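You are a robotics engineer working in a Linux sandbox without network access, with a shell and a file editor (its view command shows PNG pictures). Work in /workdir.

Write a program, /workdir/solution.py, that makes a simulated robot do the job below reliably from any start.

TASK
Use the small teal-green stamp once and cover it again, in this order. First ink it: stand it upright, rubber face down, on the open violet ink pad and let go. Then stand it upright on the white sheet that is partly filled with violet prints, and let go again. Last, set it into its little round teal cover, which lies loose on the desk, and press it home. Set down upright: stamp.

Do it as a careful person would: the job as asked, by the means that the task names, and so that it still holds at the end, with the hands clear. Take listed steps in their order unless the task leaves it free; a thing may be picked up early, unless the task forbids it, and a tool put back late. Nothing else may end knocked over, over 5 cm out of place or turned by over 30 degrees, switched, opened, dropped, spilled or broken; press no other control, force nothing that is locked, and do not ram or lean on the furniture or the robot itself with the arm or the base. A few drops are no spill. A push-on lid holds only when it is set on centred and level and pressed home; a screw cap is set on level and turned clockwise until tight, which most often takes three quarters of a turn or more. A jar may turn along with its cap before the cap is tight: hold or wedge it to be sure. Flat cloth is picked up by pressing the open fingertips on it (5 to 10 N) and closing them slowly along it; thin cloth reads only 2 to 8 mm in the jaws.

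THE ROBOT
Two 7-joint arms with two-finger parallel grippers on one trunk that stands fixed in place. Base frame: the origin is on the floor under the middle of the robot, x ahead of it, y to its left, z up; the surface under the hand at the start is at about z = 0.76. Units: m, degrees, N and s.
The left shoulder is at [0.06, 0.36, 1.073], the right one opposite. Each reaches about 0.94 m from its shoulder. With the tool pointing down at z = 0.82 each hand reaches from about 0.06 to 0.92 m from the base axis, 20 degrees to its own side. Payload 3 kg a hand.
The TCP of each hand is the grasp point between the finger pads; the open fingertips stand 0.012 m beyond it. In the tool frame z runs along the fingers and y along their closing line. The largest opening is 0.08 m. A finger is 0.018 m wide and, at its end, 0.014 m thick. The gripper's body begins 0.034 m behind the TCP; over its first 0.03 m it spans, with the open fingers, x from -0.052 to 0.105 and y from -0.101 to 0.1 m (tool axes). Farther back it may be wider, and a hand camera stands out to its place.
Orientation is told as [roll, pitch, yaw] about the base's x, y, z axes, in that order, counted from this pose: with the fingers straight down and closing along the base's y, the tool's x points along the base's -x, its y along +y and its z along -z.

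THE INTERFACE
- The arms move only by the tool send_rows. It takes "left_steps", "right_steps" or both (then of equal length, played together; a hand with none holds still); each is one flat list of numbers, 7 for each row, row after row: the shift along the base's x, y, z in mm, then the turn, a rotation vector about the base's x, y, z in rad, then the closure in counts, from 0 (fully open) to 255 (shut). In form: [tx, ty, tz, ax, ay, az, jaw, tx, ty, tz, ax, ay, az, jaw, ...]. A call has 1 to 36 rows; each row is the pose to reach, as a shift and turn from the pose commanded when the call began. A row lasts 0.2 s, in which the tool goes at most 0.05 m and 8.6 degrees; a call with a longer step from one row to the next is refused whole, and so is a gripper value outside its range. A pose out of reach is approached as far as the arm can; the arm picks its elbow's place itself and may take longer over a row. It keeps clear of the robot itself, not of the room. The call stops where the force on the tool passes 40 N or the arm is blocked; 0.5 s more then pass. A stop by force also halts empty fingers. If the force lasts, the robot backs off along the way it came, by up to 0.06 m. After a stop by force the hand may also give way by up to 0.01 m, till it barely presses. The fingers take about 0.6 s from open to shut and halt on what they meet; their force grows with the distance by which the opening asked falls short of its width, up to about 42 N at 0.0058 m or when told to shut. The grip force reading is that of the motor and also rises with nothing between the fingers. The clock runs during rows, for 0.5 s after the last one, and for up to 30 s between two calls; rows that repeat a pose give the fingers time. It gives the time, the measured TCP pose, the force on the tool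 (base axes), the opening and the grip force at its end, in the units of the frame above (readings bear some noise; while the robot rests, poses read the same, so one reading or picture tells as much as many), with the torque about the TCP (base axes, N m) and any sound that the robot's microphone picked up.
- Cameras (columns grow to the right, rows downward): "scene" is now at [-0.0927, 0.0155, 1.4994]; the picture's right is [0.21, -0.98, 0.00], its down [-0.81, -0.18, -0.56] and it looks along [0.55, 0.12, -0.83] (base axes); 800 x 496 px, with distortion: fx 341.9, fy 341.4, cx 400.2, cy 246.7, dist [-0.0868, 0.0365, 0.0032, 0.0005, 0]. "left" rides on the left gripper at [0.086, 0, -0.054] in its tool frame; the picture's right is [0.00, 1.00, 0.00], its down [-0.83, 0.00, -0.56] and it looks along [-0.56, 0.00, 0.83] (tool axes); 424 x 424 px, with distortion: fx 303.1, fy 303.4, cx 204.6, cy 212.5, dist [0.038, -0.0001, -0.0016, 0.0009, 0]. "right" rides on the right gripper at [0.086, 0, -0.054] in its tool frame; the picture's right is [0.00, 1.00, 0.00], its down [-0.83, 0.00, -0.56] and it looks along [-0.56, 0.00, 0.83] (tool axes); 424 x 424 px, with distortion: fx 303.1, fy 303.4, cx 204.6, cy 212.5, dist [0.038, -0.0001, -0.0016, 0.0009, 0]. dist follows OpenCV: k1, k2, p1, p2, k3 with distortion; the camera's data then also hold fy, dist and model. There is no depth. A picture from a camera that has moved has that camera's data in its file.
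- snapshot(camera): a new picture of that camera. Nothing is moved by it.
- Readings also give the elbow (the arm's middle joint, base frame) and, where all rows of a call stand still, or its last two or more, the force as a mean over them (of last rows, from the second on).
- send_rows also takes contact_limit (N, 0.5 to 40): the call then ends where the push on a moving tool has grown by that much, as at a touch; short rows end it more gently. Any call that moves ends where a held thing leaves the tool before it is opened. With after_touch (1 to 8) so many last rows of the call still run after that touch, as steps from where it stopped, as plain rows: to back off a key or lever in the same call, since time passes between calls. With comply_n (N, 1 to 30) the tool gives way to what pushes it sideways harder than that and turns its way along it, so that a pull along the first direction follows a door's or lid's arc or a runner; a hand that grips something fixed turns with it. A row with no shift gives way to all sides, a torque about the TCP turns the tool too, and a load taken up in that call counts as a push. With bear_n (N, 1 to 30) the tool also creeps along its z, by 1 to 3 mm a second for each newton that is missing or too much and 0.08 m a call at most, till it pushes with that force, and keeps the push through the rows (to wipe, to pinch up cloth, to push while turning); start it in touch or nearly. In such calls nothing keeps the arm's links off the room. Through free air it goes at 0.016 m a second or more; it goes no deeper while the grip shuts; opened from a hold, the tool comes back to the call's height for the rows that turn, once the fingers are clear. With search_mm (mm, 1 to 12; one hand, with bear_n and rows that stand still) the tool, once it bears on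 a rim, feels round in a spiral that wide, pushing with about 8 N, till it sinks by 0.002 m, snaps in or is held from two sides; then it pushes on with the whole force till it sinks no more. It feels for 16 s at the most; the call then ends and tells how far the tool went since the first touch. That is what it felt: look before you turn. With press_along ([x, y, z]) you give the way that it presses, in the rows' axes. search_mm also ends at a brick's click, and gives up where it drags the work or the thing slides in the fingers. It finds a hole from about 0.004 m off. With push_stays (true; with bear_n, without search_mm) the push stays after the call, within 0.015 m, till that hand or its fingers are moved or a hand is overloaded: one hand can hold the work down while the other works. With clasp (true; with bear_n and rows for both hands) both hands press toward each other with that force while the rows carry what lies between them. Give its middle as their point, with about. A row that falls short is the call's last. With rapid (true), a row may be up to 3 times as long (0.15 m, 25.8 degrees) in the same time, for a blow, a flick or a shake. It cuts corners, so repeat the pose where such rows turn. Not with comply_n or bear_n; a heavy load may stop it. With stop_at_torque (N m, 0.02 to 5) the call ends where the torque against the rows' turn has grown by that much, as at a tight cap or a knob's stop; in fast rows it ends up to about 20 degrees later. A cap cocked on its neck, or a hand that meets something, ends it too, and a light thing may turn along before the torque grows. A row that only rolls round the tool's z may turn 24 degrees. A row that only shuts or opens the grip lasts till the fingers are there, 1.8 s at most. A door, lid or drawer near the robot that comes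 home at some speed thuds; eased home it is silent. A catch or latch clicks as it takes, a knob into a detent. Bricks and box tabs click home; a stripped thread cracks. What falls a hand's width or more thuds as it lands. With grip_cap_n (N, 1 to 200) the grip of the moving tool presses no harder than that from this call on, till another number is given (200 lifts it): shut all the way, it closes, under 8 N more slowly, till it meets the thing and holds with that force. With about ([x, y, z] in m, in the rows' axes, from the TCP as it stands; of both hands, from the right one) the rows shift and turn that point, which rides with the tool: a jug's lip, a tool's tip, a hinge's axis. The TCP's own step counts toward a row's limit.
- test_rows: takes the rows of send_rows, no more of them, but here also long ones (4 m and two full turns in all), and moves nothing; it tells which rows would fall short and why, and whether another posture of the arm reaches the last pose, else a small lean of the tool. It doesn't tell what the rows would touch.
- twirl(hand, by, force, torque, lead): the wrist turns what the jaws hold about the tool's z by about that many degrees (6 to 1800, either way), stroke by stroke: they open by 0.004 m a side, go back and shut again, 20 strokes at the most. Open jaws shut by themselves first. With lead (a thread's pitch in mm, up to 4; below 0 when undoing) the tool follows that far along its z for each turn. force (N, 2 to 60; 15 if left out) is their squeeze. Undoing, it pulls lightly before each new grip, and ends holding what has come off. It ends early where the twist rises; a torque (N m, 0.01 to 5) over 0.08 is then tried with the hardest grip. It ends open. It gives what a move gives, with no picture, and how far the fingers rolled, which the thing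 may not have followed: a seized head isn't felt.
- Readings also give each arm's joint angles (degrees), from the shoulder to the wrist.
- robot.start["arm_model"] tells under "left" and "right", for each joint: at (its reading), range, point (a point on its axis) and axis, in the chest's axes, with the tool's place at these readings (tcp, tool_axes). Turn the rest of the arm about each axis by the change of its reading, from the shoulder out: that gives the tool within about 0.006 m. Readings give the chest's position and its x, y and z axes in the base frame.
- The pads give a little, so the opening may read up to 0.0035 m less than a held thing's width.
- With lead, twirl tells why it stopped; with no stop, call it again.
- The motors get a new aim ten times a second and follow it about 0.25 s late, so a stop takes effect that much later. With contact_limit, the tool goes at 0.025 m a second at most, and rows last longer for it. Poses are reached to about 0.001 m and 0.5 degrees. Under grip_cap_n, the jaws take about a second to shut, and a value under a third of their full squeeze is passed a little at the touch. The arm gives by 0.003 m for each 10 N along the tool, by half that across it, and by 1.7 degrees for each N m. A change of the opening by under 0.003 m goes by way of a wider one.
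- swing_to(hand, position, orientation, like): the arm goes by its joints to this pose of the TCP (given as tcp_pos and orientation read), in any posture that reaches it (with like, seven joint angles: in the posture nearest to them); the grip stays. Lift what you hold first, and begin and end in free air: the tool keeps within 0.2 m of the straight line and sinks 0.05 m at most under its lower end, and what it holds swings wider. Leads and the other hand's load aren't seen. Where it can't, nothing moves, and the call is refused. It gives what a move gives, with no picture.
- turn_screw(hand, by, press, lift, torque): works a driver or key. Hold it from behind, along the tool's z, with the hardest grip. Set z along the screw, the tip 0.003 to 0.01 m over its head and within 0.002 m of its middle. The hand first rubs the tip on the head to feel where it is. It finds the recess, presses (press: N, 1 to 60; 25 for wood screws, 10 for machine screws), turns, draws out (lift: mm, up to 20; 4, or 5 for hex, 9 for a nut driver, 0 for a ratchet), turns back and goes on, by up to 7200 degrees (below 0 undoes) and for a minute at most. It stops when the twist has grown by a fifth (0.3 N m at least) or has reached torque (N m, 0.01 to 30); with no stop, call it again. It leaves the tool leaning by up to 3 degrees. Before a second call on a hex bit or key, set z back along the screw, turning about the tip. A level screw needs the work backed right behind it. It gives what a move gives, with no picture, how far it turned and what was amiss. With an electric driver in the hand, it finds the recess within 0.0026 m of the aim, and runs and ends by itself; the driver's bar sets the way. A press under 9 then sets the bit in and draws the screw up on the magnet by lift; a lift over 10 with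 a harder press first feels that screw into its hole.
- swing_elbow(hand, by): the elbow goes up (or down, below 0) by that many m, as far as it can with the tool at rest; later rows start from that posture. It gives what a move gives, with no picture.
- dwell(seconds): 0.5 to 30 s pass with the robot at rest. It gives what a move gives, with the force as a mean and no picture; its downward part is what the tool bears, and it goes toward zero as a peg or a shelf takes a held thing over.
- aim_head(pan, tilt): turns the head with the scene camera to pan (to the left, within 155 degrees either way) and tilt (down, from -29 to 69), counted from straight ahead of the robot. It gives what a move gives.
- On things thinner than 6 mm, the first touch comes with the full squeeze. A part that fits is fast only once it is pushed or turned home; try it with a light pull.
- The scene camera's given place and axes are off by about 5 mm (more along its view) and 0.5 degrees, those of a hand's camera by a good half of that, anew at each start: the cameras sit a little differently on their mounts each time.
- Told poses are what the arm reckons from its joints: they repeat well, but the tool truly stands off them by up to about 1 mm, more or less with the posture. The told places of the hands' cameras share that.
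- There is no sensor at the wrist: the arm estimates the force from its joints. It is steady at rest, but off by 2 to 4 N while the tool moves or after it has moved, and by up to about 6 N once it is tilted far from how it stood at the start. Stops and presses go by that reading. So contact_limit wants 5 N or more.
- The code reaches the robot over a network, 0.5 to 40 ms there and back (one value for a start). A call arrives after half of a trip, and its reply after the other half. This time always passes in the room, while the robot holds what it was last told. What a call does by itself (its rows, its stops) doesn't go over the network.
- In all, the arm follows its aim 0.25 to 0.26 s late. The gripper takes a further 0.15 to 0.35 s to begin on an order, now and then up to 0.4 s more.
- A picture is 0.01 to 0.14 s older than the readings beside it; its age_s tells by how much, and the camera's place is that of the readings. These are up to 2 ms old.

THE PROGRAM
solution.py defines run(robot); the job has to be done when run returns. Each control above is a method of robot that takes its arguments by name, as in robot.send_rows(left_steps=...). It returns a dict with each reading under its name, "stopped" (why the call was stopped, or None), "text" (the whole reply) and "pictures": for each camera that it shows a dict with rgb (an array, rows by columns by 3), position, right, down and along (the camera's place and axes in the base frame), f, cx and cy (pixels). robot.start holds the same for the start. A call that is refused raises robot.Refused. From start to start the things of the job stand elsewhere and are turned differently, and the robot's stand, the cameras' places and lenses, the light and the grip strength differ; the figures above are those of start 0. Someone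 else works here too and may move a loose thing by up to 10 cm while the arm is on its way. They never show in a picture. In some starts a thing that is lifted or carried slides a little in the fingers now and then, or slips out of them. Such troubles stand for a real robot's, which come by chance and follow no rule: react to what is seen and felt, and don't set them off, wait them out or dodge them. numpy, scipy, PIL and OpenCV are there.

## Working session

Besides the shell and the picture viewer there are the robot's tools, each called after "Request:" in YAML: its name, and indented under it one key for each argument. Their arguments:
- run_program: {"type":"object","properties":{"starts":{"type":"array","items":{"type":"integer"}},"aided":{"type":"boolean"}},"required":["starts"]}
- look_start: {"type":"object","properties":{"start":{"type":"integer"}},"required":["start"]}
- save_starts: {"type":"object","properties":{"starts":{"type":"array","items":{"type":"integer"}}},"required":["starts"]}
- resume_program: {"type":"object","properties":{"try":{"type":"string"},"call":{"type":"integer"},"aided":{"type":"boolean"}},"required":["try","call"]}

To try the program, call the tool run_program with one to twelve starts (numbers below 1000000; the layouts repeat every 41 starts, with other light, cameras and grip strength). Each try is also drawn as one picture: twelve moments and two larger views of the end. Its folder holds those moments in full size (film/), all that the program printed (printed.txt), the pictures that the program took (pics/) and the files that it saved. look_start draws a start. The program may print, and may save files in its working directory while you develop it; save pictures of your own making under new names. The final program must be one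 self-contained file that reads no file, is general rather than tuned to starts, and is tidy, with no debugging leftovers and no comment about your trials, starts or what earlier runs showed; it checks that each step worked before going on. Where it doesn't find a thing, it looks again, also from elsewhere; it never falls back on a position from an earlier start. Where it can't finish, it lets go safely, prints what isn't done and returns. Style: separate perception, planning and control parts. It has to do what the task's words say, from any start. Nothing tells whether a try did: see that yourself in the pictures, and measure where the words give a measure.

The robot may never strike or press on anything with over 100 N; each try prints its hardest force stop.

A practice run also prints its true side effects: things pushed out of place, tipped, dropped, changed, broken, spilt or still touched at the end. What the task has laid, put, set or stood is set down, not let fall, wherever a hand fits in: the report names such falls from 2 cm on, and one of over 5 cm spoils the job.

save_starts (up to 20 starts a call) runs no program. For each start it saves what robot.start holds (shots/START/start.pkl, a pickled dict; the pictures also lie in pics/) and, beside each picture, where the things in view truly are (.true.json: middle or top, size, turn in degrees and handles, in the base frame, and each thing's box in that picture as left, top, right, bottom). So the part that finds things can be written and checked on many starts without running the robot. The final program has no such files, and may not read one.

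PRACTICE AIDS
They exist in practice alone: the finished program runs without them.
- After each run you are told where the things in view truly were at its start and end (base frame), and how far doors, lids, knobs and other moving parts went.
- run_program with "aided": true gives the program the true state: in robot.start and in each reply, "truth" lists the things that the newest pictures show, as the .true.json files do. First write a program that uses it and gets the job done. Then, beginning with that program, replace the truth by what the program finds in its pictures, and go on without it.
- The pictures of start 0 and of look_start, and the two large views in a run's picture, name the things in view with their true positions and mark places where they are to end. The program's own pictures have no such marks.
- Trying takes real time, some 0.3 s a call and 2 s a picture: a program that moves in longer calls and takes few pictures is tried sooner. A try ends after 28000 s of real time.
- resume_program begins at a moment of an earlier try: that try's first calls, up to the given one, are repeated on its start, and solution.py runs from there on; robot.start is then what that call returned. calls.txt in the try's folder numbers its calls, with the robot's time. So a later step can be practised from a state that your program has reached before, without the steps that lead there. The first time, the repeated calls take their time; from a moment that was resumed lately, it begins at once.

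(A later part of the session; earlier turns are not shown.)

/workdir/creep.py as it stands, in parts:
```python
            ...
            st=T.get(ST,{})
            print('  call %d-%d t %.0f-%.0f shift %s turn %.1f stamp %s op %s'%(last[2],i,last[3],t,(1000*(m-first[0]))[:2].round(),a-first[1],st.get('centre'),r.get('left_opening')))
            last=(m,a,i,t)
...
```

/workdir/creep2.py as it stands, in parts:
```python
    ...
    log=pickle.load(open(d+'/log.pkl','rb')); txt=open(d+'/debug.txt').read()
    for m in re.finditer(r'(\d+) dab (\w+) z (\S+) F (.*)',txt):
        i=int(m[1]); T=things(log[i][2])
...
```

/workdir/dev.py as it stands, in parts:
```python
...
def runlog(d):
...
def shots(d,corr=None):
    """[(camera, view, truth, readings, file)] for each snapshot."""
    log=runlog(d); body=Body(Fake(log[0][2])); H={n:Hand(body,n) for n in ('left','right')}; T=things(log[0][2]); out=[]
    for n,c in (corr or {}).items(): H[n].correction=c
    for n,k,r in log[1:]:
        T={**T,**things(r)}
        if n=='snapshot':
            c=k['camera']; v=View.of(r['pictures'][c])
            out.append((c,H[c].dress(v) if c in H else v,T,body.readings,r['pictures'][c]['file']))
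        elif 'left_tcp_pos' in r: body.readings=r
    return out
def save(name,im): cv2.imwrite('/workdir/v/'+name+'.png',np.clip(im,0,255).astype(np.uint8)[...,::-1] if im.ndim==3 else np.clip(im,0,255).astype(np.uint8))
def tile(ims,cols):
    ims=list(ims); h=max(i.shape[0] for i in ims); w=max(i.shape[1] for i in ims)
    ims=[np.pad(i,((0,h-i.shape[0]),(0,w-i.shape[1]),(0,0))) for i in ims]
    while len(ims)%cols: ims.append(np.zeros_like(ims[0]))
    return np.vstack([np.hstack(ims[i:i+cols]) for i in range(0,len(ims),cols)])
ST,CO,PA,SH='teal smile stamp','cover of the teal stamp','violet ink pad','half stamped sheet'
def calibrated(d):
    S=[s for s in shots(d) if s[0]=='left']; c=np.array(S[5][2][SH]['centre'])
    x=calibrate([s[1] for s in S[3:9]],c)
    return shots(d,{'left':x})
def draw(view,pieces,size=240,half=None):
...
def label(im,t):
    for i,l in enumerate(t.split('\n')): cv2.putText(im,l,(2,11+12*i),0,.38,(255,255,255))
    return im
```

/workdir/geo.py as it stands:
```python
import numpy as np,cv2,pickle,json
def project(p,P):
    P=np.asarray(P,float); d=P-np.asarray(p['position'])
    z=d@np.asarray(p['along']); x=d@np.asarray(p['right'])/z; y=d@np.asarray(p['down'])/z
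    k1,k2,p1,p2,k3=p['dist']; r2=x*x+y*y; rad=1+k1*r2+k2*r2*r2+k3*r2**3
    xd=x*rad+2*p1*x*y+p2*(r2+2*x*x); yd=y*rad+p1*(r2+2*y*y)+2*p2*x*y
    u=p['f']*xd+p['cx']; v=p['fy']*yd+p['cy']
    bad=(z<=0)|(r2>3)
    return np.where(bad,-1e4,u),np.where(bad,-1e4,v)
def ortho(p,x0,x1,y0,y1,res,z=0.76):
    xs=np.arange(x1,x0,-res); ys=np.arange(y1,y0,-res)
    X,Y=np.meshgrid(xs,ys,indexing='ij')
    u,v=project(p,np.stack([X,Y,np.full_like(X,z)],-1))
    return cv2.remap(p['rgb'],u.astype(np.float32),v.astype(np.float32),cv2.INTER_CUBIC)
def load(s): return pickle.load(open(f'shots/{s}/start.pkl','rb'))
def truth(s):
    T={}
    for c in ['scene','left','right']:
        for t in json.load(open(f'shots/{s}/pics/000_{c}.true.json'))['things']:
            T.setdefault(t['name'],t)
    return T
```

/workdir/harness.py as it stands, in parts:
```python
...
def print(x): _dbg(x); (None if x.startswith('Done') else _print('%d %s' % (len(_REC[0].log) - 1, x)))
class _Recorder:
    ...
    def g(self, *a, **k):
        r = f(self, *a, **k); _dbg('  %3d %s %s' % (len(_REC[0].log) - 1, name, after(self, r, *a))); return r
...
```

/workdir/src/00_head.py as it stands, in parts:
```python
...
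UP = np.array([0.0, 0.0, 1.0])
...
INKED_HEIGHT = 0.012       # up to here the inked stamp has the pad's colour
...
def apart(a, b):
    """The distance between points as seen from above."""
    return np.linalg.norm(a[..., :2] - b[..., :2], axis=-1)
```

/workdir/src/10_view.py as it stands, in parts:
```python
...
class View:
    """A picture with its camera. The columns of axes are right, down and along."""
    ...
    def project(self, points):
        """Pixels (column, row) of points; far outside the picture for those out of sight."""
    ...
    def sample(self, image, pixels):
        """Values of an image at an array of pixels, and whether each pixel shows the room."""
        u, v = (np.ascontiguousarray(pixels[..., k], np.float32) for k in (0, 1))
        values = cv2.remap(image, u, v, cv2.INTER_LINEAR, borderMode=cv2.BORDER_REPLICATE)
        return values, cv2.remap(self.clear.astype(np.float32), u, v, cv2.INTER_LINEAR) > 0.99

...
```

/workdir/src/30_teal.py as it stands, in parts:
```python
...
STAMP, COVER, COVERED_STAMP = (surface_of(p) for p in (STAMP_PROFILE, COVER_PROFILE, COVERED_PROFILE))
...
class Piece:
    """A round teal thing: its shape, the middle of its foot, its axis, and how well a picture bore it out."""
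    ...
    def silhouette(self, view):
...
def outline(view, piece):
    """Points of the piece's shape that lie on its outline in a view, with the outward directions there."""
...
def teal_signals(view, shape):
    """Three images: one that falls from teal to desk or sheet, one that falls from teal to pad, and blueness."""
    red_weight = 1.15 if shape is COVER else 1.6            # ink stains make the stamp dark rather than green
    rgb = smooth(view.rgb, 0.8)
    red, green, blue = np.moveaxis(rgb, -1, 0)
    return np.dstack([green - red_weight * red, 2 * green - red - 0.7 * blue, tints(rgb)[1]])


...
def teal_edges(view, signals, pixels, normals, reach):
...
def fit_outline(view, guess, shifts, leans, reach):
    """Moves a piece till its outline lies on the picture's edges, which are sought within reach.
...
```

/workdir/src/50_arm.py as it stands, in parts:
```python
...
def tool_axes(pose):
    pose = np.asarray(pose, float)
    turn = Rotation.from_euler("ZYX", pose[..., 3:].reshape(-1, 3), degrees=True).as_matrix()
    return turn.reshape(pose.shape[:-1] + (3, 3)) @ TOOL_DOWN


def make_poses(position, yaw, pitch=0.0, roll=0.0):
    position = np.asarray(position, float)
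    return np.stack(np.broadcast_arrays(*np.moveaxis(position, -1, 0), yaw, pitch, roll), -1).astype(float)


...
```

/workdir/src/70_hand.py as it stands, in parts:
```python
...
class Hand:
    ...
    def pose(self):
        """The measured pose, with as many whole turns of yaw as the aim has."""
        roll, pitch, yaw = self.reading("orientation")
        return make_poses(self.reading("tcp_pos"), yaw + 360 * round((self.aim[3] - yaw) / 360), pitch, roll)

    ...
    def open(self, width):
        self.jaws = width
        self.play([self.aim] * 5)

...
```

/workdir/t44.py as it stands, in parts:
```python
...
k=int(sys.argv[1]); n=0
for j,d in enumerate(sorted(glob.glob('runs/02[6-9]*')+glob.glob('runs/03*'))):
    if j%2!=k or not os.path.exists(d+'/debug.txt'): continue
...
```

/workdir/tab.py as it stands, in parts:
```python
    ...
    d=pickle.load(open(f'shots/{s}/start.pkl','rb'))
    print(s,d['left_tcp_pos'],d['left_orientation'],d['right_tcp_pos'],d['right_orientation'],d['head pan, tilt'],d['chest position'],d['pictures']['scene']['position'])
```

```bash
cd /workdir && cat > t47.py <<'E'
from dev import *
import sys
d='runs/'+sys.argv[1]
S=[s for s in calibrated(d) if s[0]=='left']
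log=runlog(d); idx=[i for i,(n,k,r) in enumerate(log) if n=='snapshot']
by=dict(zip(idx,S)); ims=[]; ims2=[]
for c in map(int,sys.argv[2:]):
    _,v,T,r,_=by[c]; true=Piece(STAMP,np.array(T[ST]['centre'])-UP*0.02005,UP)
    o=r['left_orientation']; pose=make_poses(r['left_tcp_pos'],o[2],o[1],o[0]); g=Piece(STAMP,pose[:3]-0.03*UP,UP)
    tool=tool_axes(pose); shifts = np.diag([0.0002, 0.002, 0.005]) @ tool.T
    leans = np.array([0.08 * tool[:, 1], 0.007 * np.cross(tool[:, 1], g.axis)])
    fits=[fit_outline(v, replace(g, foot=g.foot + s * tool[:, 2]), shifts, leans, 0.003) for s in (0.0, 0.003, 0.007, 0.011, 0.015, 0.019)]
    print(c,'true slide %.1f'%(1000*(g.foot-true.foot)[2]),T[ST]['tilt'],r['left_opening'],[(round(1000*(g.foot-f.foot)[2],1),round(float(f.support),2)) for f in fits])
    ims.append(label(draw(v,[true],260),str(c))); sg=teal_signals(v,STAMP)
    ims2.append(draw(replace(v,rgb=np.dstack([sg[...,0]*2+90,sg[...,1]*1.5+50,sg[...,2]*150+40])),[true],260))
save('a',tile(ims+ims2,len(ims)))
E
python t47.py 035_start83 41 44 66 69; grep -A8 "^ *88 " runs/035_start83/debug.txt | cut -c1-150 | head -8
```

```text
41 true slide -0.2 0 0.019 [(np.float64(-1.0), 1.0), (np.float64(-1.1), 0.96), (np.float64(5.7), 0.31), (np.float64(6.4), 0.29), (np.float64(5.9), 0.32), (np.float64(19.0), 0.0)]
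44 true slide 0.0 0 0.0186 [(np.float64(0.0), 0.0), (np.float64(3.0), 0.0), (np.float64(6.0), 0.29), (np.float64(11.0), 0.0), (np.float64(15.0), 0.0), (np.float64(19.0), 0.0)]
66 true slide 0.5 1 0.0182 [(np.float64(-0.1), 0.58), (np.float64(-0.1), 0.5), (np.float64(6.5), 0.41), (np.float64(6.4), 0.39), (np.float64(6.9), 0.26), (np.float64(19.0), 0.0)]
69 true slide 0.2 1 0.0182 [(np.float64(0.0), 0.0), (np.float64(3.0), 0.0), (np.float64(6.7), 0.33), (np.float64(11.0), 0.0), (np.float64(15.0), 0.0), (np.float64(7.0), 0.33)]
   88 look_holding foot [-0.1 -0.1 29.4] axis [0.2 0.7] sup 1.00 open 19.2 z 28.9 tilt 1.2 err [ 0.   0.6 -0.5] true tilt 1
   88 find pad True [598.   4. 772.]
   91 look_holding foot [ 0.1  0.3 29.4] axis [ 0.  -0.3] sup 0.95 open 18.7 z 16.8 tilt 0.2 err [-0.5  0.4 -0.5] true tilt 1
   93 dab True z 42.8 F [-3.3, 0.7, 12.6]
   96 find stamp True [599.    5.3 772. ] tilt 0 sup 0.92 err [ 1.   1.3 -0.4] true tilt 0
Done: ink the stamp.
   96 plan_carry left pitch 0>0 yaw 30>30 z 0.818 cost 7
   98 find stamp True [598.9   5.1 772. ] tilt 0 sup 0.85 err [ 0.9  1.1 -0.4] true tilt 0
```

View /workdir/v/a.png

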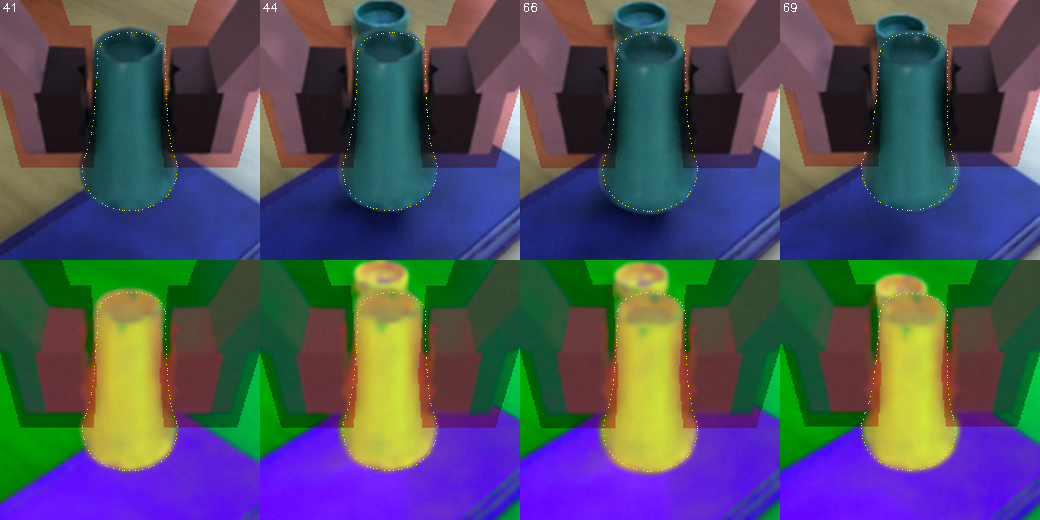

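```bash
cd /workdir && cat > mk_held2.py <<'E'
from dev import *
import sys,re
k=int(sys.argv[1]); out=[]
for j,d in enumerate(sorted(glob.glob('runs/02[6-9]*')+glob.glob('runs/03*'))):
    if j%2!=k or not os.path.exists(d+'/debug.txt'): continue
    txt=open(d+'/debug.txt').read()
    if 'look_holding' not in txt: continue
    try: S=calibrated(d)
    except Exception: continue
    log=runlog(d); idx=[i for i,(n_,k_,r) in enumerate(log) if n_=='snapshot']; by=dict(zip(idx,S))
    dab=[int(m[1]) for m in re.finditer(r'(\d+) dab',txt)]+[9999]
    for i in idx:
        c,v,T,r,_=by[i]
        if c!='left' or ST not in T or PA not in T or not 0.012<r['left_opening']<0.021 or T[ST]['tilt']>8: continue
        if apart(np.array(T[ST]['centre']),np.array(T[PA]['centre']))>0.09: continue
        o=r['left_orientation']; out.append((d[5:],i,replace(v,rgb=v.rgb.astype(np.uint8)),make_poses(r['left_tcp_pos'],o[2],o[1],o[0]),np.array(T[ST]['centre']),i>dab[0]))
pickle.dump([(a,b,vars(v),p,c,k_) for a,b,v,p,c,k_ in out],open('held2_%d.pkl'%k,'wb')); print(len(out),sum(o[-1] for o in out))
E
(python mk_held2.py 0 & python mk_held2.py 1; wait)
cat > t48.py <<'E'
from dev import *
import dev
D=sum([pickle.load(open('held2_%d.pkl'%k,'rb')) for k in (0,1)],[])
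R={False:[],True:[]}
for name,i,v,pose,centre,inked in D:
    v=View(**{**v,'rgb':v['rgb'].astype(np.float32)}); true=Piece(STAMP,centre-0.02005*UP,UP)
    pts,n=outline(v,true); sg=teal_signals(v,STAMP); e=teal_edges(v,sg,v.project(true.foot+pts@true.frame),n,4)
    k=e.in_sight&e.on_pad&(pts[:,2]<INKED_HEIGHT)
    if k.sum()<5: continue
    within,beyond=v.sample(sg,np.array([e.pixels-2*n,e.pixels+2*n]))[0][...,2]
    body=np.median(sg[...,2][true.silhouette(v)&v.clear])
    R[inked].append((body,np.median(within[k]),np.median(within[k])-body,np.median(beyond[k]),e.faded[k].mean()))
for k,r in R.items(): print('inked',k,len(r)); print(np.percentile(r,[0,5,50,95,100],axis=0).T)
E
python t48.py
```

```text
116 0
116 3
inked False 223
[[-0.156 -0.113 -0.019  0.04   0.146]
 [-0.048  0.002  0.094  0.194  0.76 ]
 [ 0.038  0.066  0.112  0.215  0.661]
 [ 0.161  0.473  0.692  0.862  0.968]
 [ 0.     0.334  0.839  1.     1.   ]]
inked True 0Traceback (most recent call last):
  File "/workdir/t48.py", line 13, in <module>
    for k,r in R.items(): print('inked',k,len(r)); print(np.percentile(r,[0,5,50,95,100],axis=0).T)
                                                         ~~~~~~~~~~~~~^^^^^^^^^^^^^^^^^^^^^^^^^^
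    return _quantile_unchecked(
        a, q, axis, out, overwrite_input, method, keepdims, weights)
    return _ureduce(a,
                    func=_quantile_ureduce_func,
    ...<5 lines>...
                    overwrite_input=overwrite_input,
                    method=method)
    r = func(a, **kwargs)
    result = _quantile(arr,
                       quantiles=q,
    ...<2 lines>...
                       out=out,
                       weights=wgt)
    slices_having_nans = np.isnan(arr[-1, ...])
                                  ~~~^^^^^^^^^
IndexError: index -1 is out of bounds for axis 0 with size 0
```

```bash
cd /workdir && ls && cat build.sh && wc -l src/*.py && cat src/00_head.py src/10_view.py src/20_desk.py
```

```text
__pycache__
base.py
build.sh
creep.py
creep2.py
crop.py
dev.py
e1.py
e2.py
e3.py
e4.py
e5.py
ed.py
gaps.py
geo.py
harness.py
held.pkl
held2_0.pkl
held2_1.pkl
kin.py
mk_held.py
mk_held2.py
mont.py
moves.py
o1.txt
o2.txt
outs.py
pics
plan_after.txt
plan_before.txt
replay.py
runs
sheet.py
shots
show.py
slides.py
slides2.py
solution.py
src
src_bak1
src_bak2
src_bak3
src_bak4
start0
summ.py
t1.py
t10.py
t11.py
t12.py
t13.py
t14.py
t15.py
t16.py
t17.py
t18.py
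t19.py
t2.py
t20.py
t21.py
t22.py
t23.py
t24.py
t25.py
t26.py
t27.py
t28.py
t29.py
t3.py
t30.py
t31.py
t32.py
t33.py
t34.py
t35.py
t36.py
t37.py
t38.py
t39.py
t4.py
t40.py
t41.py
t42.py
t43.py
t44.py
t45.py
t46.py
t47.py
t48.py
t5.py
t6.py
t7.py
t8.py
t9.py
tab.py
track.py
v
#!/bin/bash
cd /workdir
if [ "$1" = final ]; then cat src/*.py > solution.py
elif [ -n "$1" ]; then cat src/*.py $1 harness.py > solution.py
else cat src/*.py harness.py > solution.py; fi
python3 -m py_compile solution.py && wc -l solution.py
   73 src/00_head.py
  152 src/10_view.py
  111 src/20_desk.py
   43 src/25_calib.py
  256 src/30_teal.py
   81 src/35_fallen.py
   90 src/40_flat.py
   88 src/45_things.py
  137 src/50_arm.py
  379 src/60_plan.py
  156 src/70_hand.py
  367 src/80_job.py
 1933 total
"""Ink the teal stamp, print it on the sheet and press it into its cover.

The file has four parts: perception (pictures to places), planning (places to
arm paths), control (paths to robot calls) and the job that strings them together.
Lengths are in metres and angles in degrees, in the robot's base frame.
"""
from dataclasses import dataclass, replace

import cv2
import numpy as np
from scipy import ndimage
from scipy.optimize import least_squares
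from scipy.spatial.transform import Rotation

# ----------------------------------------------------------------------------
# What is known beforehand: the desk's height and the shapes of the things
# ----------------------------------------------------------------------------
DESK_Z = 0.76
WALL_OVERHANG = 0.06       # the side wall begins this far before the desk's near edge
UP = np.array([0.0, 0.0, 1.0])

# Bodies of revolution, as (height over the foot, radius).
STAMP_PROFILE = np.array([
    (0.0, 8.6), (2.0, 9.9), (4.0, 12.1), (6.0, 12.7), (8.0, 12.75), (10.0, 12.1), (13.0, 11.0),
    (16.0, 10.2), (20.0, 9.3), (26.0, 8.4), (33.0, 7.5), (38.6, 7.0), (39.3, 6.6)]) / 1000
COVER_PROFILE = np.array([(0.0, 12.5), (2.9, 12.8), (5.7, 12.85)]) / 1000
INKED_HEIGHT = 0.012       # up to here the inked stamp has the pad's colour
LYING_TILT = 101.0         # of the stamp's axis, when it lies on its side
SELF_RIGHTING = 26.0       # from this tilt it still drops back on its face
COVER_FLOOR = 0.002        # the stamp's foot is this high when it is pressed home
COVER_SEAT = 0.003         # and this high when it stands loose in the cover
COVER_RIM = 0.006
COVERED_PROFILE = np.vstack([COVER_PROFILE, STAMP_PROFILE[STAMP_PROFILE[:, 0] > 0.003] + (COVER_FLOOR, 0)])
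PAD_SIZE = (0.095, 0.064)
PAD_HEIGHT = 0.012
SHEET_SIZE = (0.297, 0.210)
SURVEY_WIDTH = 1.0


class Trouble(Exception):
    """A step cannot go on in the way that it was begun."""
    weight = 1


class Blocked(Trouble):
    """The arm has met something where it had reckoned with free air."""
    weight = 2


class DeadEnd(Trouble):
    """Trouble that another attempt is unlikely to get past."""
    weight = 4


def unit(v):
    return v / np.linalg.norm(v, axis=-1, keepdims=True)


def heading(degrees):
    """Level unit vectors that point the given way."""
    a = np.radians(degrees)
    return np.stack([np.cos(a), np.sin(a), np.zeros_like(a)], -1)


def bearing(v):
    return np.degrees(np.arctan2(v[..., 1], v[..., 0]))


def apart(a, b):
    """The distance between points as seen from above."""
    return np.linalg.norm(a[..., :2] - b[..., :2], axis=-1)


# ----------------------------------------------------------------------------
# Perception: cameras
# ----------------------------------------------------------------------------
@dataclass(frozen=True)
class Patch:
    """A level grid of cells; rows run along x and columns along y."""
    x0: float
    y0: float
    rows: int
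    cols: int
    cell: float

    @classmethod
    def around(cls, centre, half, cell):
        n = int(round(half / cell))
        return cls(centre[0] - n * cell, centre[1] - n * cell, 2 * n + 1, 2 * n + 1, cell)

    @classmethod
    def covering(cls, points, cell):
        low, high = points[:, :2].min(0), points[:, :2].max(0)
        return cls(*low, *(np.ceil((high - low) / cell).astype(int) + 1), cell)

    def place(self, row, col, z=DESK_Z):
        row, col = np.asarray(row, float), np.asarray(col, float)
        return np.stack([self.x0 + row * self.cell, self.y0 + col * self.cell, np.full(row.shape, z)], -1)

    def places(self, z=DESK_Z):
        return self.place(*np.indices((self.rows, self.cols)), z)

    def index(self, points):
        return (points[..., 0] - self.x0) / self.cell, (points[..., 1] - self.y0) / self.cell


@dataclass(frozen=True)
class View:
    """A picture with its camera. The columns of axes are right, down and along."""
    rgb: np.ndarray
    position: np.ndarray
    axes: np.ndarray
    lens: np.ndarray
    dist: np.ndarray
    clear: np.ndarray           # False where the robot's own fingers are in the way

    @classmethod
    def of(cls, picture):
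        rgb = np.asarray(picture["rgb"], np.float32)
        axes = np.column_stack([picture[k] for k in ("right", "down", "along")])
        lens = np.array([[picture["f"], 0, picture["cx"]],
                         [0, picture.get("fy", picture["f"]), picture["cy"]], [0, 0, 1]])
        return cls(rgb, np.array(picture["position"], float), Rotation.from_matrix(axes).as_matrix(), lens,
                   np.array(picture.get("dist", np.zeros(5)), float), np.ones(rgb.shape[:2], bool))

    def project(self, points):
        """Pixels (column, row) of points; far outside the picture for those out of sight."""
        local = (np.asarray(points) - self.position) @ self.axes
        depth = np.maximum(local[..., 2], 1e-6)
        x, y = local[..., 0] / depth, local[..., 1] / depth
        r2 = x * x + y * y
        lost = r2 > 2.5
        x, y, r2 = (np.where(lost, 0.0, a) for a in (x, y, r2))
        k1, k2, p1, p2, k3 = self.dist
        radial = 1 + r2 * (k1 + r2 * (k2 + r2 * k3))
        u = self.lens[0, 0] * (x * radial + 2 * p1 * x * y + p2 * (r2 + 2 * x * x)) + self.lens[0, 2]
        v = self.lens[1, 1] * (y * radial + p1 * (r2 + 2 * y * y) + 2 * p2 * x * y) + self.lens[1, 2]
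        return np.where(lost[..., None], -1e3, np.stack([u, v], -1))

    def scale(self, point):
        """Pixels to the metre at a point."""
        return self.lens[0, 0] / np.linalg.norm(point - self.position)

    def rays(self, pixels):
        """The rays through the pixels, each as long as takes it one metre down."""
        pixels = np.asarray(pixels, float)
        flat = cv2.undistortPoints(pixels.reshape(-1, 1, 2), self.lens, self.dist).reshape(-1, 2)
        rays = np.column_stack([flat, np.ones(len(flat))]) @ self.axes.T
        return (rays / np.maximum(-rays[:, 2:], 1e-3)).reshape(pixels.shape[:-1] + (3,))

    def cast(self, pixels, z):
        """Where the rays through the pixels meet the level plane at height z."""
        return self.position + self.rays(pixels) * (self.position[2] - z)

    def sample(self, image, pixels):
        """Values of an image at an array of pixels, and whether each pixel shows the room."""
        u, v = (np.ascontiguousarray(pixels[..., k], np.float32) for k in (0, 1))
        values = cv2.remap(image, u, v, cv2.INTER_LINEAR, borderMode=cv2.BORDER_REPLICATE)
        return values, cv2.remap(self.clear.astype(np.float32), u, v, cv2.INTER_LINEAR) > 0.99

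    def from_above(self, patch, z=DESK_Z):
        """The picture as a map of the level plane at height z, and which cells were seen."""
        return self.sample(self.rgb, self.project(patch.places(z)))

    def corrected(self, correction):
        """This view with its camera shifted and turned (a rotation vector) in the camera's own axes."""
        return replace(self, position=self.position + self.axes @ correction[:3],
                       axes=self.axes @ Rotation.from_rotvec(correction[3:]).as_matrix())

    def without(self, solids):
        """This view with the outlines of some convex solids (arrays of corners) blanked."""
        clear = self.clear.astype(np.uint8)
        for corners in solids:
            pixels = self.project(corners).reshape(-1, 2)
            pixels = pixels[pixels[:, 0] > -999]
            if len(pixels) > 2:
                cv2.fillConvexPoly(clear, cv2.convexHull(np.round(pixels).astype(np.int32)), 0)
        return replace(self, clear=clear.astype(bool))


def smooth(image, sigma):
    return cv2.GaussianBlur(image, (0, 0), sigma)


def disc(radius):
    r = max(1, int(round(radius)))
    return cv2.getStructuringElement(cv2.MORPH_ELLIPSE, (2 * r + 1, 2 * r + 1))


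def opened(mask, radius):
    return cv2.morphologyEx(mask.astype(np.uint8), cv2.MORPH_OPEN, disc(radius)).astype(bool)


def closed(mask, radius):
    return cv2.morphologyEx(mask.astype(np.uint8), cv2.MORPH_CLOSE, disc(radius)).astype(bool)


def grown(mask, radius):
    return cv2.dilate(mask.astype(np.uint8), disc(radius)).astype(bool)


def shares(rgb):
    """Red, green and blue as shares of their sum; very dark pixels come out grey."""
    total = rgb.sum(-1, keepdims=True)
    return np.moveaxis((rgb + 3) / (total + 9), -1, 0)


def tints(rgb):
    """Log ratios of green to red and of blue to green; very dark pixels come out grey."""
    red, green, blue = np.moveaxis(np.log(rgb + 5), -1, 0)
    return green - red, blue - green


def violet(rgb, least=0.42):
    return tints(smooth(rgb, 0.7))[1] > least


def detail(rgb, seen, fine, coarse):
    """Band-passed log brightness per colour, which changes little with exposure and glare."""
    log = np.log(rgb + 12) * seen[..., None]
    weight = seen.astype(np.float32)
    near, far = (smooth(log, s) / np.maximum(smooth(weight, s), 1e-3)[..., None] for s in (fine, coarse))
    return ((near - far) * seen[..., None]).astype(np.float32)


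# ----------------------------------------------------------------------------
# Perception: the desk, its walls and what stands tall on it
# ----------------------------------------------------------------------------
@dataclass(frozen=True)
class Desk:
    """The desk top in its own axes: ahead, toward the window, and left, toward the side wall."""
    turn: float
    near: float
    far: float
    wall: float

    def local(self, points):
        return points @ heading(self.turn), points @ heading(self.turn + 90.0)

    def place(self, ahead, left, z=DESK_Z):
        return ahead * heading(self.turn) + left * heading(self.turn + 90.0) + z * UP

    def room(self, points):
        """Distance from the side wall and from the window."""
        ahead, left = self.local(points)
        before, beside = self.near - WALL_OVERHANG - ahead, self.wall - left
        corner = np.hypot(np.maximum(before, 0), np.maximum(beside, 0)) + np.minimum(np.maximum(before, beside), 0)
        return np.minimum(corner, self.far - ahead)

    def cramped(self, by):
        """The same with the walls that much closer."""
        return Desk(self.turn, self.near - by, self.far - by, self.wall - by)

    def holds(self, points, margin=0.0):
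        ahead, left = self.local(points)
        return (ahead > self.near + margin) & (ahead < self.far - margin) & (left < self.wall - margin)

    def corners(self, width):
        return np.array([self.place(a, b) for a in (self.near, self.far) for b in (self.wall, self.wall - width)])


def wood_mask(rgb, seen):
    rgb = smooth(rgb, 0.8)
    red, green, blue = shares(rgb)
    brown = seen & (red - blue > 0.09) & (red - green > 0.015) & (green - blue > 0.03) & (rgb[..., 0] > 55)
    if brown.sum() < 200:
        return np.zeros_like(brown)
    return opened(brown & (rgb[..., 0] > 0.55 * np.median(rgb[..., 0][brown])), 1)


def find_desk(views, cell=0.004):
    """Fits the desk's three edges to the wood that the views show. Unseen wood only makes it smaller."""
    patch = Patch(-0.1, -0.8, int(1.4 / cell), int(2.0 / cell), cell)
    places = patch.places()
    wood, rim = np.zeros((2, patch.rows, patch.cols), bool)
    for view in views:
        rgb, seen = view.from_above(patch)
        mask = wood_mask(rgb, seen)
        wood |= mask
        rim |= mask & grown(~mask, 1) & ~grown(~seen, 2)
    labels, _ = ndimage.label(opened(wood, 2))
    wood = (labels > 0) & (np.bincount(labels.ravel())[labels] * cell ** 2 > 0.003)
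    if wood.sum() * cell ** 2 < 0.03 or not (rim & wood).any():
        return None

    def straightness(turn):
        bins = np.arange(-2, 2, cell)
        counts = [ndimage.gaussian_filter1d(np.histogram(edge @ heading(turn + a), bins)[0].astype(float), 1.0)
                  for a in (0.0, 90.0)]
        return sum((c ** 2).sum() for c in counts)

    edge, top = places[rim & wood], places[wood]
    turn = max(np.arange(0, 90, 0.25), key=straightness)
    turn = max(turn + np.array([-180.0, -90.0, 0.0, 90.0]), key=lambda t: np.percentile(top @ heading(t), 2))
    ahead, left = top @ heading(turn), top @ heading(turn + 90.0)

    def bound(values):
        """The highest value that a strip a few centimetres long still reaches."""
        return np.sort(values)[-min(len(values), int(0.06 / cell))]

    wall = bound(left)
    return Desk(float(turn), -bound(-ahead[left > wall - 0.25]), bound(ahead[left > wall - 0.8]), wall)


def raised_points(view, other):
    """Points of a view that match the other view far better well above the desk than on it."""
    levels = np.arange(-0.02, 0.076, 0.005)
    rays = view.rays(np.stack(np.indices(view.clear.shape)[::-1], -1))
    own, their = (detail(v.rgb, v.clear, 0.9, 6.0) for v in (view, other))
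    costs, seen = [], ~grown(~view.clear, 4)
    for level in levels:
        marks, shown = other.sample(their, other.project(view.position + rays * (view.position[2] - DESK_Z - level)))
        costs.append(smooth(((marks - own) ** 2).mean(-1), 2.0))
        seen &= ~grown(~shown, 4)
    costs = np.array(costs)
    flat, best = costs[levels < 0.016].min(0), costs.min(0)
    texture = smooth((own ** 2).mean(-1), 2.0)
    sure = opened(seen & (best < 0.4 * flat) & (best < 0.3 * texture) & (flat - best > 0.002) & (best < costs[-1]), 1)
    return view.position + rays[sure] * (view.position[2] - DESK_Z - levels[costs.argmin(0)[sure]])[:, None]


def tall_things(views, desk, patch):
    """A map of the heights of what stands tall on the desk, from a row of overlapping views."""
    heights, votes = np.zeros((2, patch.rows, patch.cols))
    for view, other in [*zip(views, views[1:]), *zip(views[1:], views)]:
        points = raised_points(view, other)
        points = points[desk.holds(points, 0.02)]
        row, col = np.round(patch.index(points)).astype(int)
        inside = (row >= 0) & (row < patch.rows) & (col >= 0) & (col < patch.cols)
        found = np.zeros_like(heights)
        np.maximum.at(found, (row[inside], col[inside]), points[inside, 2] - DESK_Z)
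        heights = np.maximum(heights, found)
        votes += grown(found > 0, 1)
    return cv2.dilate(np.where(votes >= 3, heights, 0.0), disc(1))
```

```bash
cd /workdir && cat src/25_calib.py src/30_teal.py
```

```text
# ----------------------------------------------------------------------------
# Perception: how a hand's camera really sits on its mount
# ----------------------------------------------------------------------------
def matching_pixels(first, second, patch):
    """Pairs of pixels at which two views show the same spots of the desk's plane."""
    maps, seen = zip(*(view.from_above(patch) for view in (first, second)))
    both = ~grown(~(seen[0] & seen[1]), 6)
    marks = [detail(m, s, 1.6, 8.0)[..., :2].mean(-1) for m, s in zip(maps, seen)]
    if both.mean() < 0.1:
        return np.zeros((2, 0, 2))
    one, two = (np.clip(128 + 40 * m / m[both].std(), 0, 255).astype(np.uint8) for m in marks)
    spots = cv2.goodFeaturesToTrack(one, 150, 0.08, 10, mask=(~grown(~both, 14)).astype(np.uint8), blockSize=9)
    if spots is None:
        return np.zeros((2, 0, 2))
    there, found, _ = cv2.calcOpticalFlowPyrLK(one, two, spots, None, winSize=(31, 31), maxLevel=2)
    back, _, _ = cv2.calcOpticalFlowPyrLK(two, one, there, None, winSize=(31, 31), maxLevel=2)
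    good = (found[:, 0] > 0) & (np.linalg.norm(back - spots, axis=-1)[:, 0] < 0.5)
    return np.array([view.project(patch.place(cells[good, 0, 1], cells[good, 0, 0]))
                     for view, cells in ((first, spots), (second, there))])


def calibrate(views, centre):
    """The camera's correction that makes views of the desk around centre agree, or None."""
    patch = Patch.around(centre, 0.11, 0.0007)
    pairs = [(a, b) for a in range(len(views)) for b in range(a)]
    doubt = np.repeat([0.004, 0.006], 3)
    correction = np.zeros(6)
    for tolerance in (0.001, 0.0003, 0.0002):
        fixed = [view.corrected(correction) for view in views]
        matches = [(a, b, matching_pixels(fixed[a], fixed[b], patch)) for a, b in pairs]
        matches = [match for match in matches if match[2].shape[1] >= 10]
        if len(matches) < len(views):
            return None

        def gaps(x):
            return np.vstack([views[a].corrected(x).cast(pixels[0], DESK_Z) - views[b].corrected(x).cast(pixels[1], DESK_Z)
                              for a, b, pixels in matches])[:, :2]

        correction = least_squares(lambda x: np.append(gaps(x) / tolerance, x / doubt), correction,
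                                   loss="soft_l1", x_scale=doubt).x
    return correction if np.median(np.linalg.norm(gaps(correction), axis=1)) < 0.0008 else None


# ----------------------------------------------------------------------------
# Perception: the stamp and its cover, by their outlines
# ----------------------------------------------------------------------------
def surface_of(profile):
    """Rings of points on a body of revolution about z."""
    heights = np.union1d(profile[:, 0], np.arange(0, profile[-1, 0], 0.0015))
    radii = np.interp(heights, *profile.T)
    return radii[:, None, None] * heading(np.arange(0.0, 360.0, 4.0)) + heights[:, None, None] * UP


STAMP, COVER, COVERED_STAMP = (surface_of(p) for p in (STAMP_PROFILE, COVER_PROFILE, COVERED_PROFILE))


@dataclass(frozen=True)
class Piece:
    """A round teal thing: its shape, the middle of its foot, its axis, and how well a picture bore it out."""
    shape: np.ndarray
    foot: np.ndarray
    axis: np.ndarray
    support: float = 0.0

    @property
    def length(self):
        return self.shape[-1, 0, 2]

    @property
    def middle(self):
        return self.foot + self.axis * self.length / 2

    @property
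    def tilt(self):
        return np.degrees(np.arccos(np.clip(self.axis[2], -1, 1)))

    @property
    def fallen(self):
        return self.tilt > 8

    @property
    def frame(self):
        """The base's axes as rows, after the shortest turn that takes z to the piece's axis."""
        halfway = self.axis + UP
        return (np.eye(3) - np.outer(halfway, halfway) / max(halfway[2], 1e-9)) * [[1], [1], [-1]]

    @property
    def surface(self):
        return self.foot + self.shape @ self.frame

    @property
    def level(self):
        """The height of its lowest point."""
        return self.surface[..., 2].min()

    def placed(self, middle, axis):
        return replace(self, foot=middle - unit(axis) * self.length / 2, axis=unit(axis))

    def moved(self, turn, shift):
        return replace(self, foot=turn @ self.foot + shift, axis=turn @ self.axis)

    def silhouette(self, view):
        mask = np.zeros(view.clear.shape, np.uint8)
        rings = np.round(16 * view.project(self.surface[:, ::2])).astype(np.int32)
        if rings.min() > -15000:
            for lower, upper in zip(rings, rings[1:]):
                cv2.fillConvexPoly(mask, cv2.convexHull(np.vstack([lower, upper])), 1, shift=4)
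        return mask.astype(bool)


def outline(view, piece):
    """Points of the piece's shape that lie on its outline in a view, with the outward directions there."""
    mask = piece.silhouette(view).astype(np.uint8)
    borders, _ = cv2.findContours(mask, cv2.RETR_EXTERNAL, cv2.CHAIN_APPROX_NONE)
    if not borders or len(borders[0]) < 12:
        return np.zeros((0, 3)), np.zeros((0, 2))
    border = borders[0][::1 + len(borders[0]) // 130, 0]
    down, right = np.gradient(smooth(mask.astype(np.float32), 2.0))
    normals = -unit(np.column_stack([g[border[:, 1], border[:, 0]] for g in (right, down)]) + 1e-9)
    pixels = view.project(piece.surface).reshape(-1, 2)
    out, along = (n @ pixels.T - (n * border).sum(1, keepdims=True) for n in (normals, normals[:, ::-1] * [-1, 1]))
    chosen = np.argmax(np.where((np.abs(along) < 2) & (out < 3), out, -np.inf), 1)
    return piece.shape.reshape(-1, 3)[chosen], normals


def teal_signals(view, shape):
    """Three images: one that falls from teal to desk or sheet, one that falls from teal to pad, and blueness."""
    red_weight = 1.15 if shape is COVER else 1.6            # ink stains make the stamp dark rather than green
    rgb = smooth(view.rgb, 0.8)
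    red, green, blue = np.moveaxis(rgb, -1, 0)
    return np.dstack([green - red_weight * red, 2 * green - red - 0.7 * blue, tints(rgb)[1]])


@dataclass(frozen=True)
class Edges:
    """Where teal ends along a set of lines in a picture."""
    pixels: np.ndarray
    strength: np.ndarray
    in_sight: np.ndarray
    on_pad: np.ndarray          # the pad lies behind the edge
    faded: np.ndarray           # the teal turns into the pad's colour before it ends


def teal_edges(view, signals, pixels, normals, reach):
    steps = np.arange(-reach - 1, reach + 1.01, 0.25)
    values, seen = view.sample(signals, pixels[:, None] + steps[:, None] * normals[:, None])
    in_sight, on_pad = seen[:, np.abs(steps) < 2.1].all(1), values[:, steps > 1, 2].max(1) > 0.52
    values = np.where(on_pad[:, None], values[..., 1], values[..., 0])
    falls = np.where(seen[:, :-4] & seen[:, 4:], values[:, :-4] - values[:, 4:], 0)
    steps = steps[2:-2]
    best = np.argmax(falls * (1 - 0.3 * (steps / reach) ** 2), 1)
    strength = falls[np.arange(len(best)), best]
    peak = np.maximum(falls - 0.6 * strength[:, None], 0) * (np.abs(steps - steps[best, None]) < 2.1)
    found = pixels + ((peak * steps).sum(1) / np.maximum(peak.sum(1), 1e-6))[:, None] * normals
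    within, beyond = view.sample(signals, np.array([found - 2 * normals, found + 2 * normals]))[0][..., 2]
    return Edges(found, strength, in_sight, on_pad, on_pad & ((within > 0.05) | (beyond < 0.52)))


def tamed(misses):
    """Misses whose squares grow only slowly once they are large."""
    return np.sign(misses) * np.sqrt(np.log1p(misses ** 2))


def fit_outline(view, guess, shifts, leans, reach):
    """Moves a piece till its outline lies on the picture's edges, which are sought within reach.

    The rows of shifts and leans are the ways in which its middle and its axis may move, each
    as long as such a move is likely to be.
    """
    def posed(x):
        return guess.placed(guess.middle + x[:len(shifts)] @ shifts, guess.axis + x[len(shifts):] @ leans)

    def misses(x):
        piece = posed(x)
        return ((view.project(piece.foot + points @ piece.frame) - pixels) * normals).sum(1)

    signals, scale = teal_signals(view, guess.shape), view.scale(guess.middle)
    x = np.zeros(len(shifts) + len(leans))
    for width in np.maximum(np.round(scale * reach * np.array([1.0, 0.6, 0.3, 0.0])), 2):
        piece = posed(x)
        points, normals = outline(view, piece)
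        if not len(points):
            return replace(guess, support=0.0)
        edges = teal_edges(view, signals, view.project(piece.foot + points @ piece.frame), normals, width)
        judged = edges.in_sight & ~(edges.faded & (points[:, 2] < INKED_HEIGHT) & (guess.shape is STAMP))
        good = judged & (edges.strength > max(2.0, 0.2 * np.percentile(edges.strength, 75)))
        if good.sum() < 10 or edges.in_sight.mean() < 0.3:
            return replace(guess, support=0.0)
        points, normals, pixels = points[good], normals[good], edges.pixels[good]
        weight = np.sqrt(40 / len(points))
        x = least_squares(lambda x: np.append(weight * tamed(misses(x) / (0.25 * width)), x), x, xtol=1e-4).x
    tolerance = max(0.6, 0.0004 * scale) * np.where(edges.on_pad[good], 1.5, 1.0)
    return replace(posed(x), support=(np.abs(misses(x)) < tolerance).sum() / judged.sum())


def teal_mask(view):
    greener, bluer = tints(smooth(view.rgb, 0.8))
    return view.clear & (greener > 0.22) & (greener - bluer > 0.17) & (bluer > -0.4)


def stained_mask(view):
    """All that may be part of the stamp once it has ink on it."""
    return view.clear & (violet(view.rgb) | (tints(smooth(view.rgb, 0.8))[0] > 0.22))


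def teal_blobs(view, desk):
    """Masks and places of the teal patches on the desk that have about the size of the stamp or its cover."""
    labels, count = ndimage.label(closed(teal_mask(view), 2))
    for label in 1 + np.flatnonzero(np.bincount(labels.ravel())[1:] >= 12):
        blob = labels == label
        place = view.cast(ndimage.center_of_mass(blob)[::-1], DESK_Z + 0.01)
        area = blob.sum() / view.scale(place) ** 2
        if 0.00004 < area < 0.0022 and desk.holds(place, -0.02):
            yield blob, place


def guesses(view, blob):
    """What a teal patch may be: the cover, or the stamp standing on the desk or the pad."""
    pixel = ndimage.center_of_mass(blob)[::-1]
    low = view.cast(pixel, DESK_Z + 0.003)
    away = unit((low - view.position) * [1, 1, 0])
    for shift in (0.0, 0.007):
        yield Piece(COVER, low + shift * away - 0.003 * UP, UP)
    for level in (DESK_Z, DESK_Z + PAD_HEIGHT):
        yield Piece(STAMP, view.cast(pixel, level + 0.018) - 0.018 * UP, UP)


def fit_standing(view, guess, reach=0.007):
    return fit_outline(view, guess, 0.01 * np.eye(3)[:2], np.zeros((0, 3)), reach)


def on_pad(view, piece):
    """Whether the surface round a piece is violet."""
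    ring = piece.foot + 0.017 * heading(np.arange(0.0, 360.0, 10.0))
    masks = np.dstack([violet(view.rgb), piece.silhouette(view)]).astype(np.float32)
    (values,), (seen,) = view.sample(masks, view.project(ring[None]))
    return 2 * (values[:, 0] > 0.5)[seen & (values[:, 1] == 0)].sum() > (seen & (values[:, 1] == 0)).sum()


def share_of(mask, view, piece):
    """How much of what the view shows of a piece lies in a mask."""
    inside = piece.silhouette(view) & view.clear
    return mask[inside].sum() / max(inside.sum(), 1)


def merit(view, piece, blob):
    """How well a piece explains a teal patch: edges met, no teal left over, and a stamp teal all over."""
    spill = (blob & ~grown(piece.silhouette(view) & view.clear, 1)).sum() / blob.sum()
    if piece.shape is COVER:
        return piece.support - 1.5 * spill
    bare = max(0.7 - share_of(blob, view, piece), 0)
    wrong_level = on_pad(view, piece) != (piece.foot[2] > DESK_Z + PAD_HEIGHT / 2)
    return piece.support - 1.5 * spill - bare - 0.2 * wrong_level


def find_pieces(view, desk):
    """Each stamp or cover that a view may show, with its lead over the other reading of that patch.

    A patch that is partly out of sight has no lead.
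    """
    fringe = grown(np.pad(~view.clear, 1, constant_values=True), 3)[1:-1, 1:-1]
    for blob, _ in teal_blobs(view, desk):
        fits = [fit_standing(view, guess) for guess in guesses(view, blob)]
        merits = np.array([merit(view, fit, blob) for fit in fits])
        is_cover = np.array([fit.shape is COVER for fit in fits])
        for own in (is_cover, ~is_cover):
            best = np.argmax(np.where(own, merits, -np.inf))
            if merits[best] > 0.5:
                lead = merits[best] - max(merits[~own].max(), 0.3)
                yield fits[best], min(lead, 0.0) if (blob & fringe).any() else lead


def find_piece(views, desk, shape):
    """The clearest sighting of the stamp or the cover, or None."""
    sightings = [(piece, lead) for view in views for piece, lead in find_pieces(view, desk)
                 if piece.shape is shape and lead > 0.12]
    return max(sightings, key=lambda sighting: sighting[1])[0] if sightings else None


def follow_piece(view, piece):
    """The piece, placed more exactly if it stands, provided that the view shows it about where it was; else None."""
    if piece.fallen:
        return piece if share_of(stained_mask(view), view, piece) > 0.5 else None
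    piece = max((fit_standing(view, piece, reach) for reach in (0.002, 0.007)), key=lambda fit: fit.support)
    return piece if piece.support > 0.62 and share_of(teal_mask(view), view, piece) > 0.1 else None


def find_held_stamp(view, grasped, tool):
    """The stamp between the fingers, or None. Since the grasp it may have slid along them and leant toward one."""
    shifts = np.diag([0.0002, 0.002, 0.005]) @ tool.T
    leans = np.array([0.08 * tool[:, 1], 0.007 * np.cross(tool[:, 1], grasped.axis)])
    fits = [fit_outline(view, replace(grasped, foot=grasped.foot + slide * tool[:, 2]), shifts, leans, 0.003)
            for slide in (0.0, 0.003, 0.007, 0.011, 0.015, 0.019)]
    former = np.nonzero(grasped.silhouette(view))
    teal = teal_mask(view)[former]
    best = max(fits, key=lambda fit: fit.support - 2 * (teal & ~fit.silhouette(view)[former]).mean())
    return best if best.support > 0.35 else None
```

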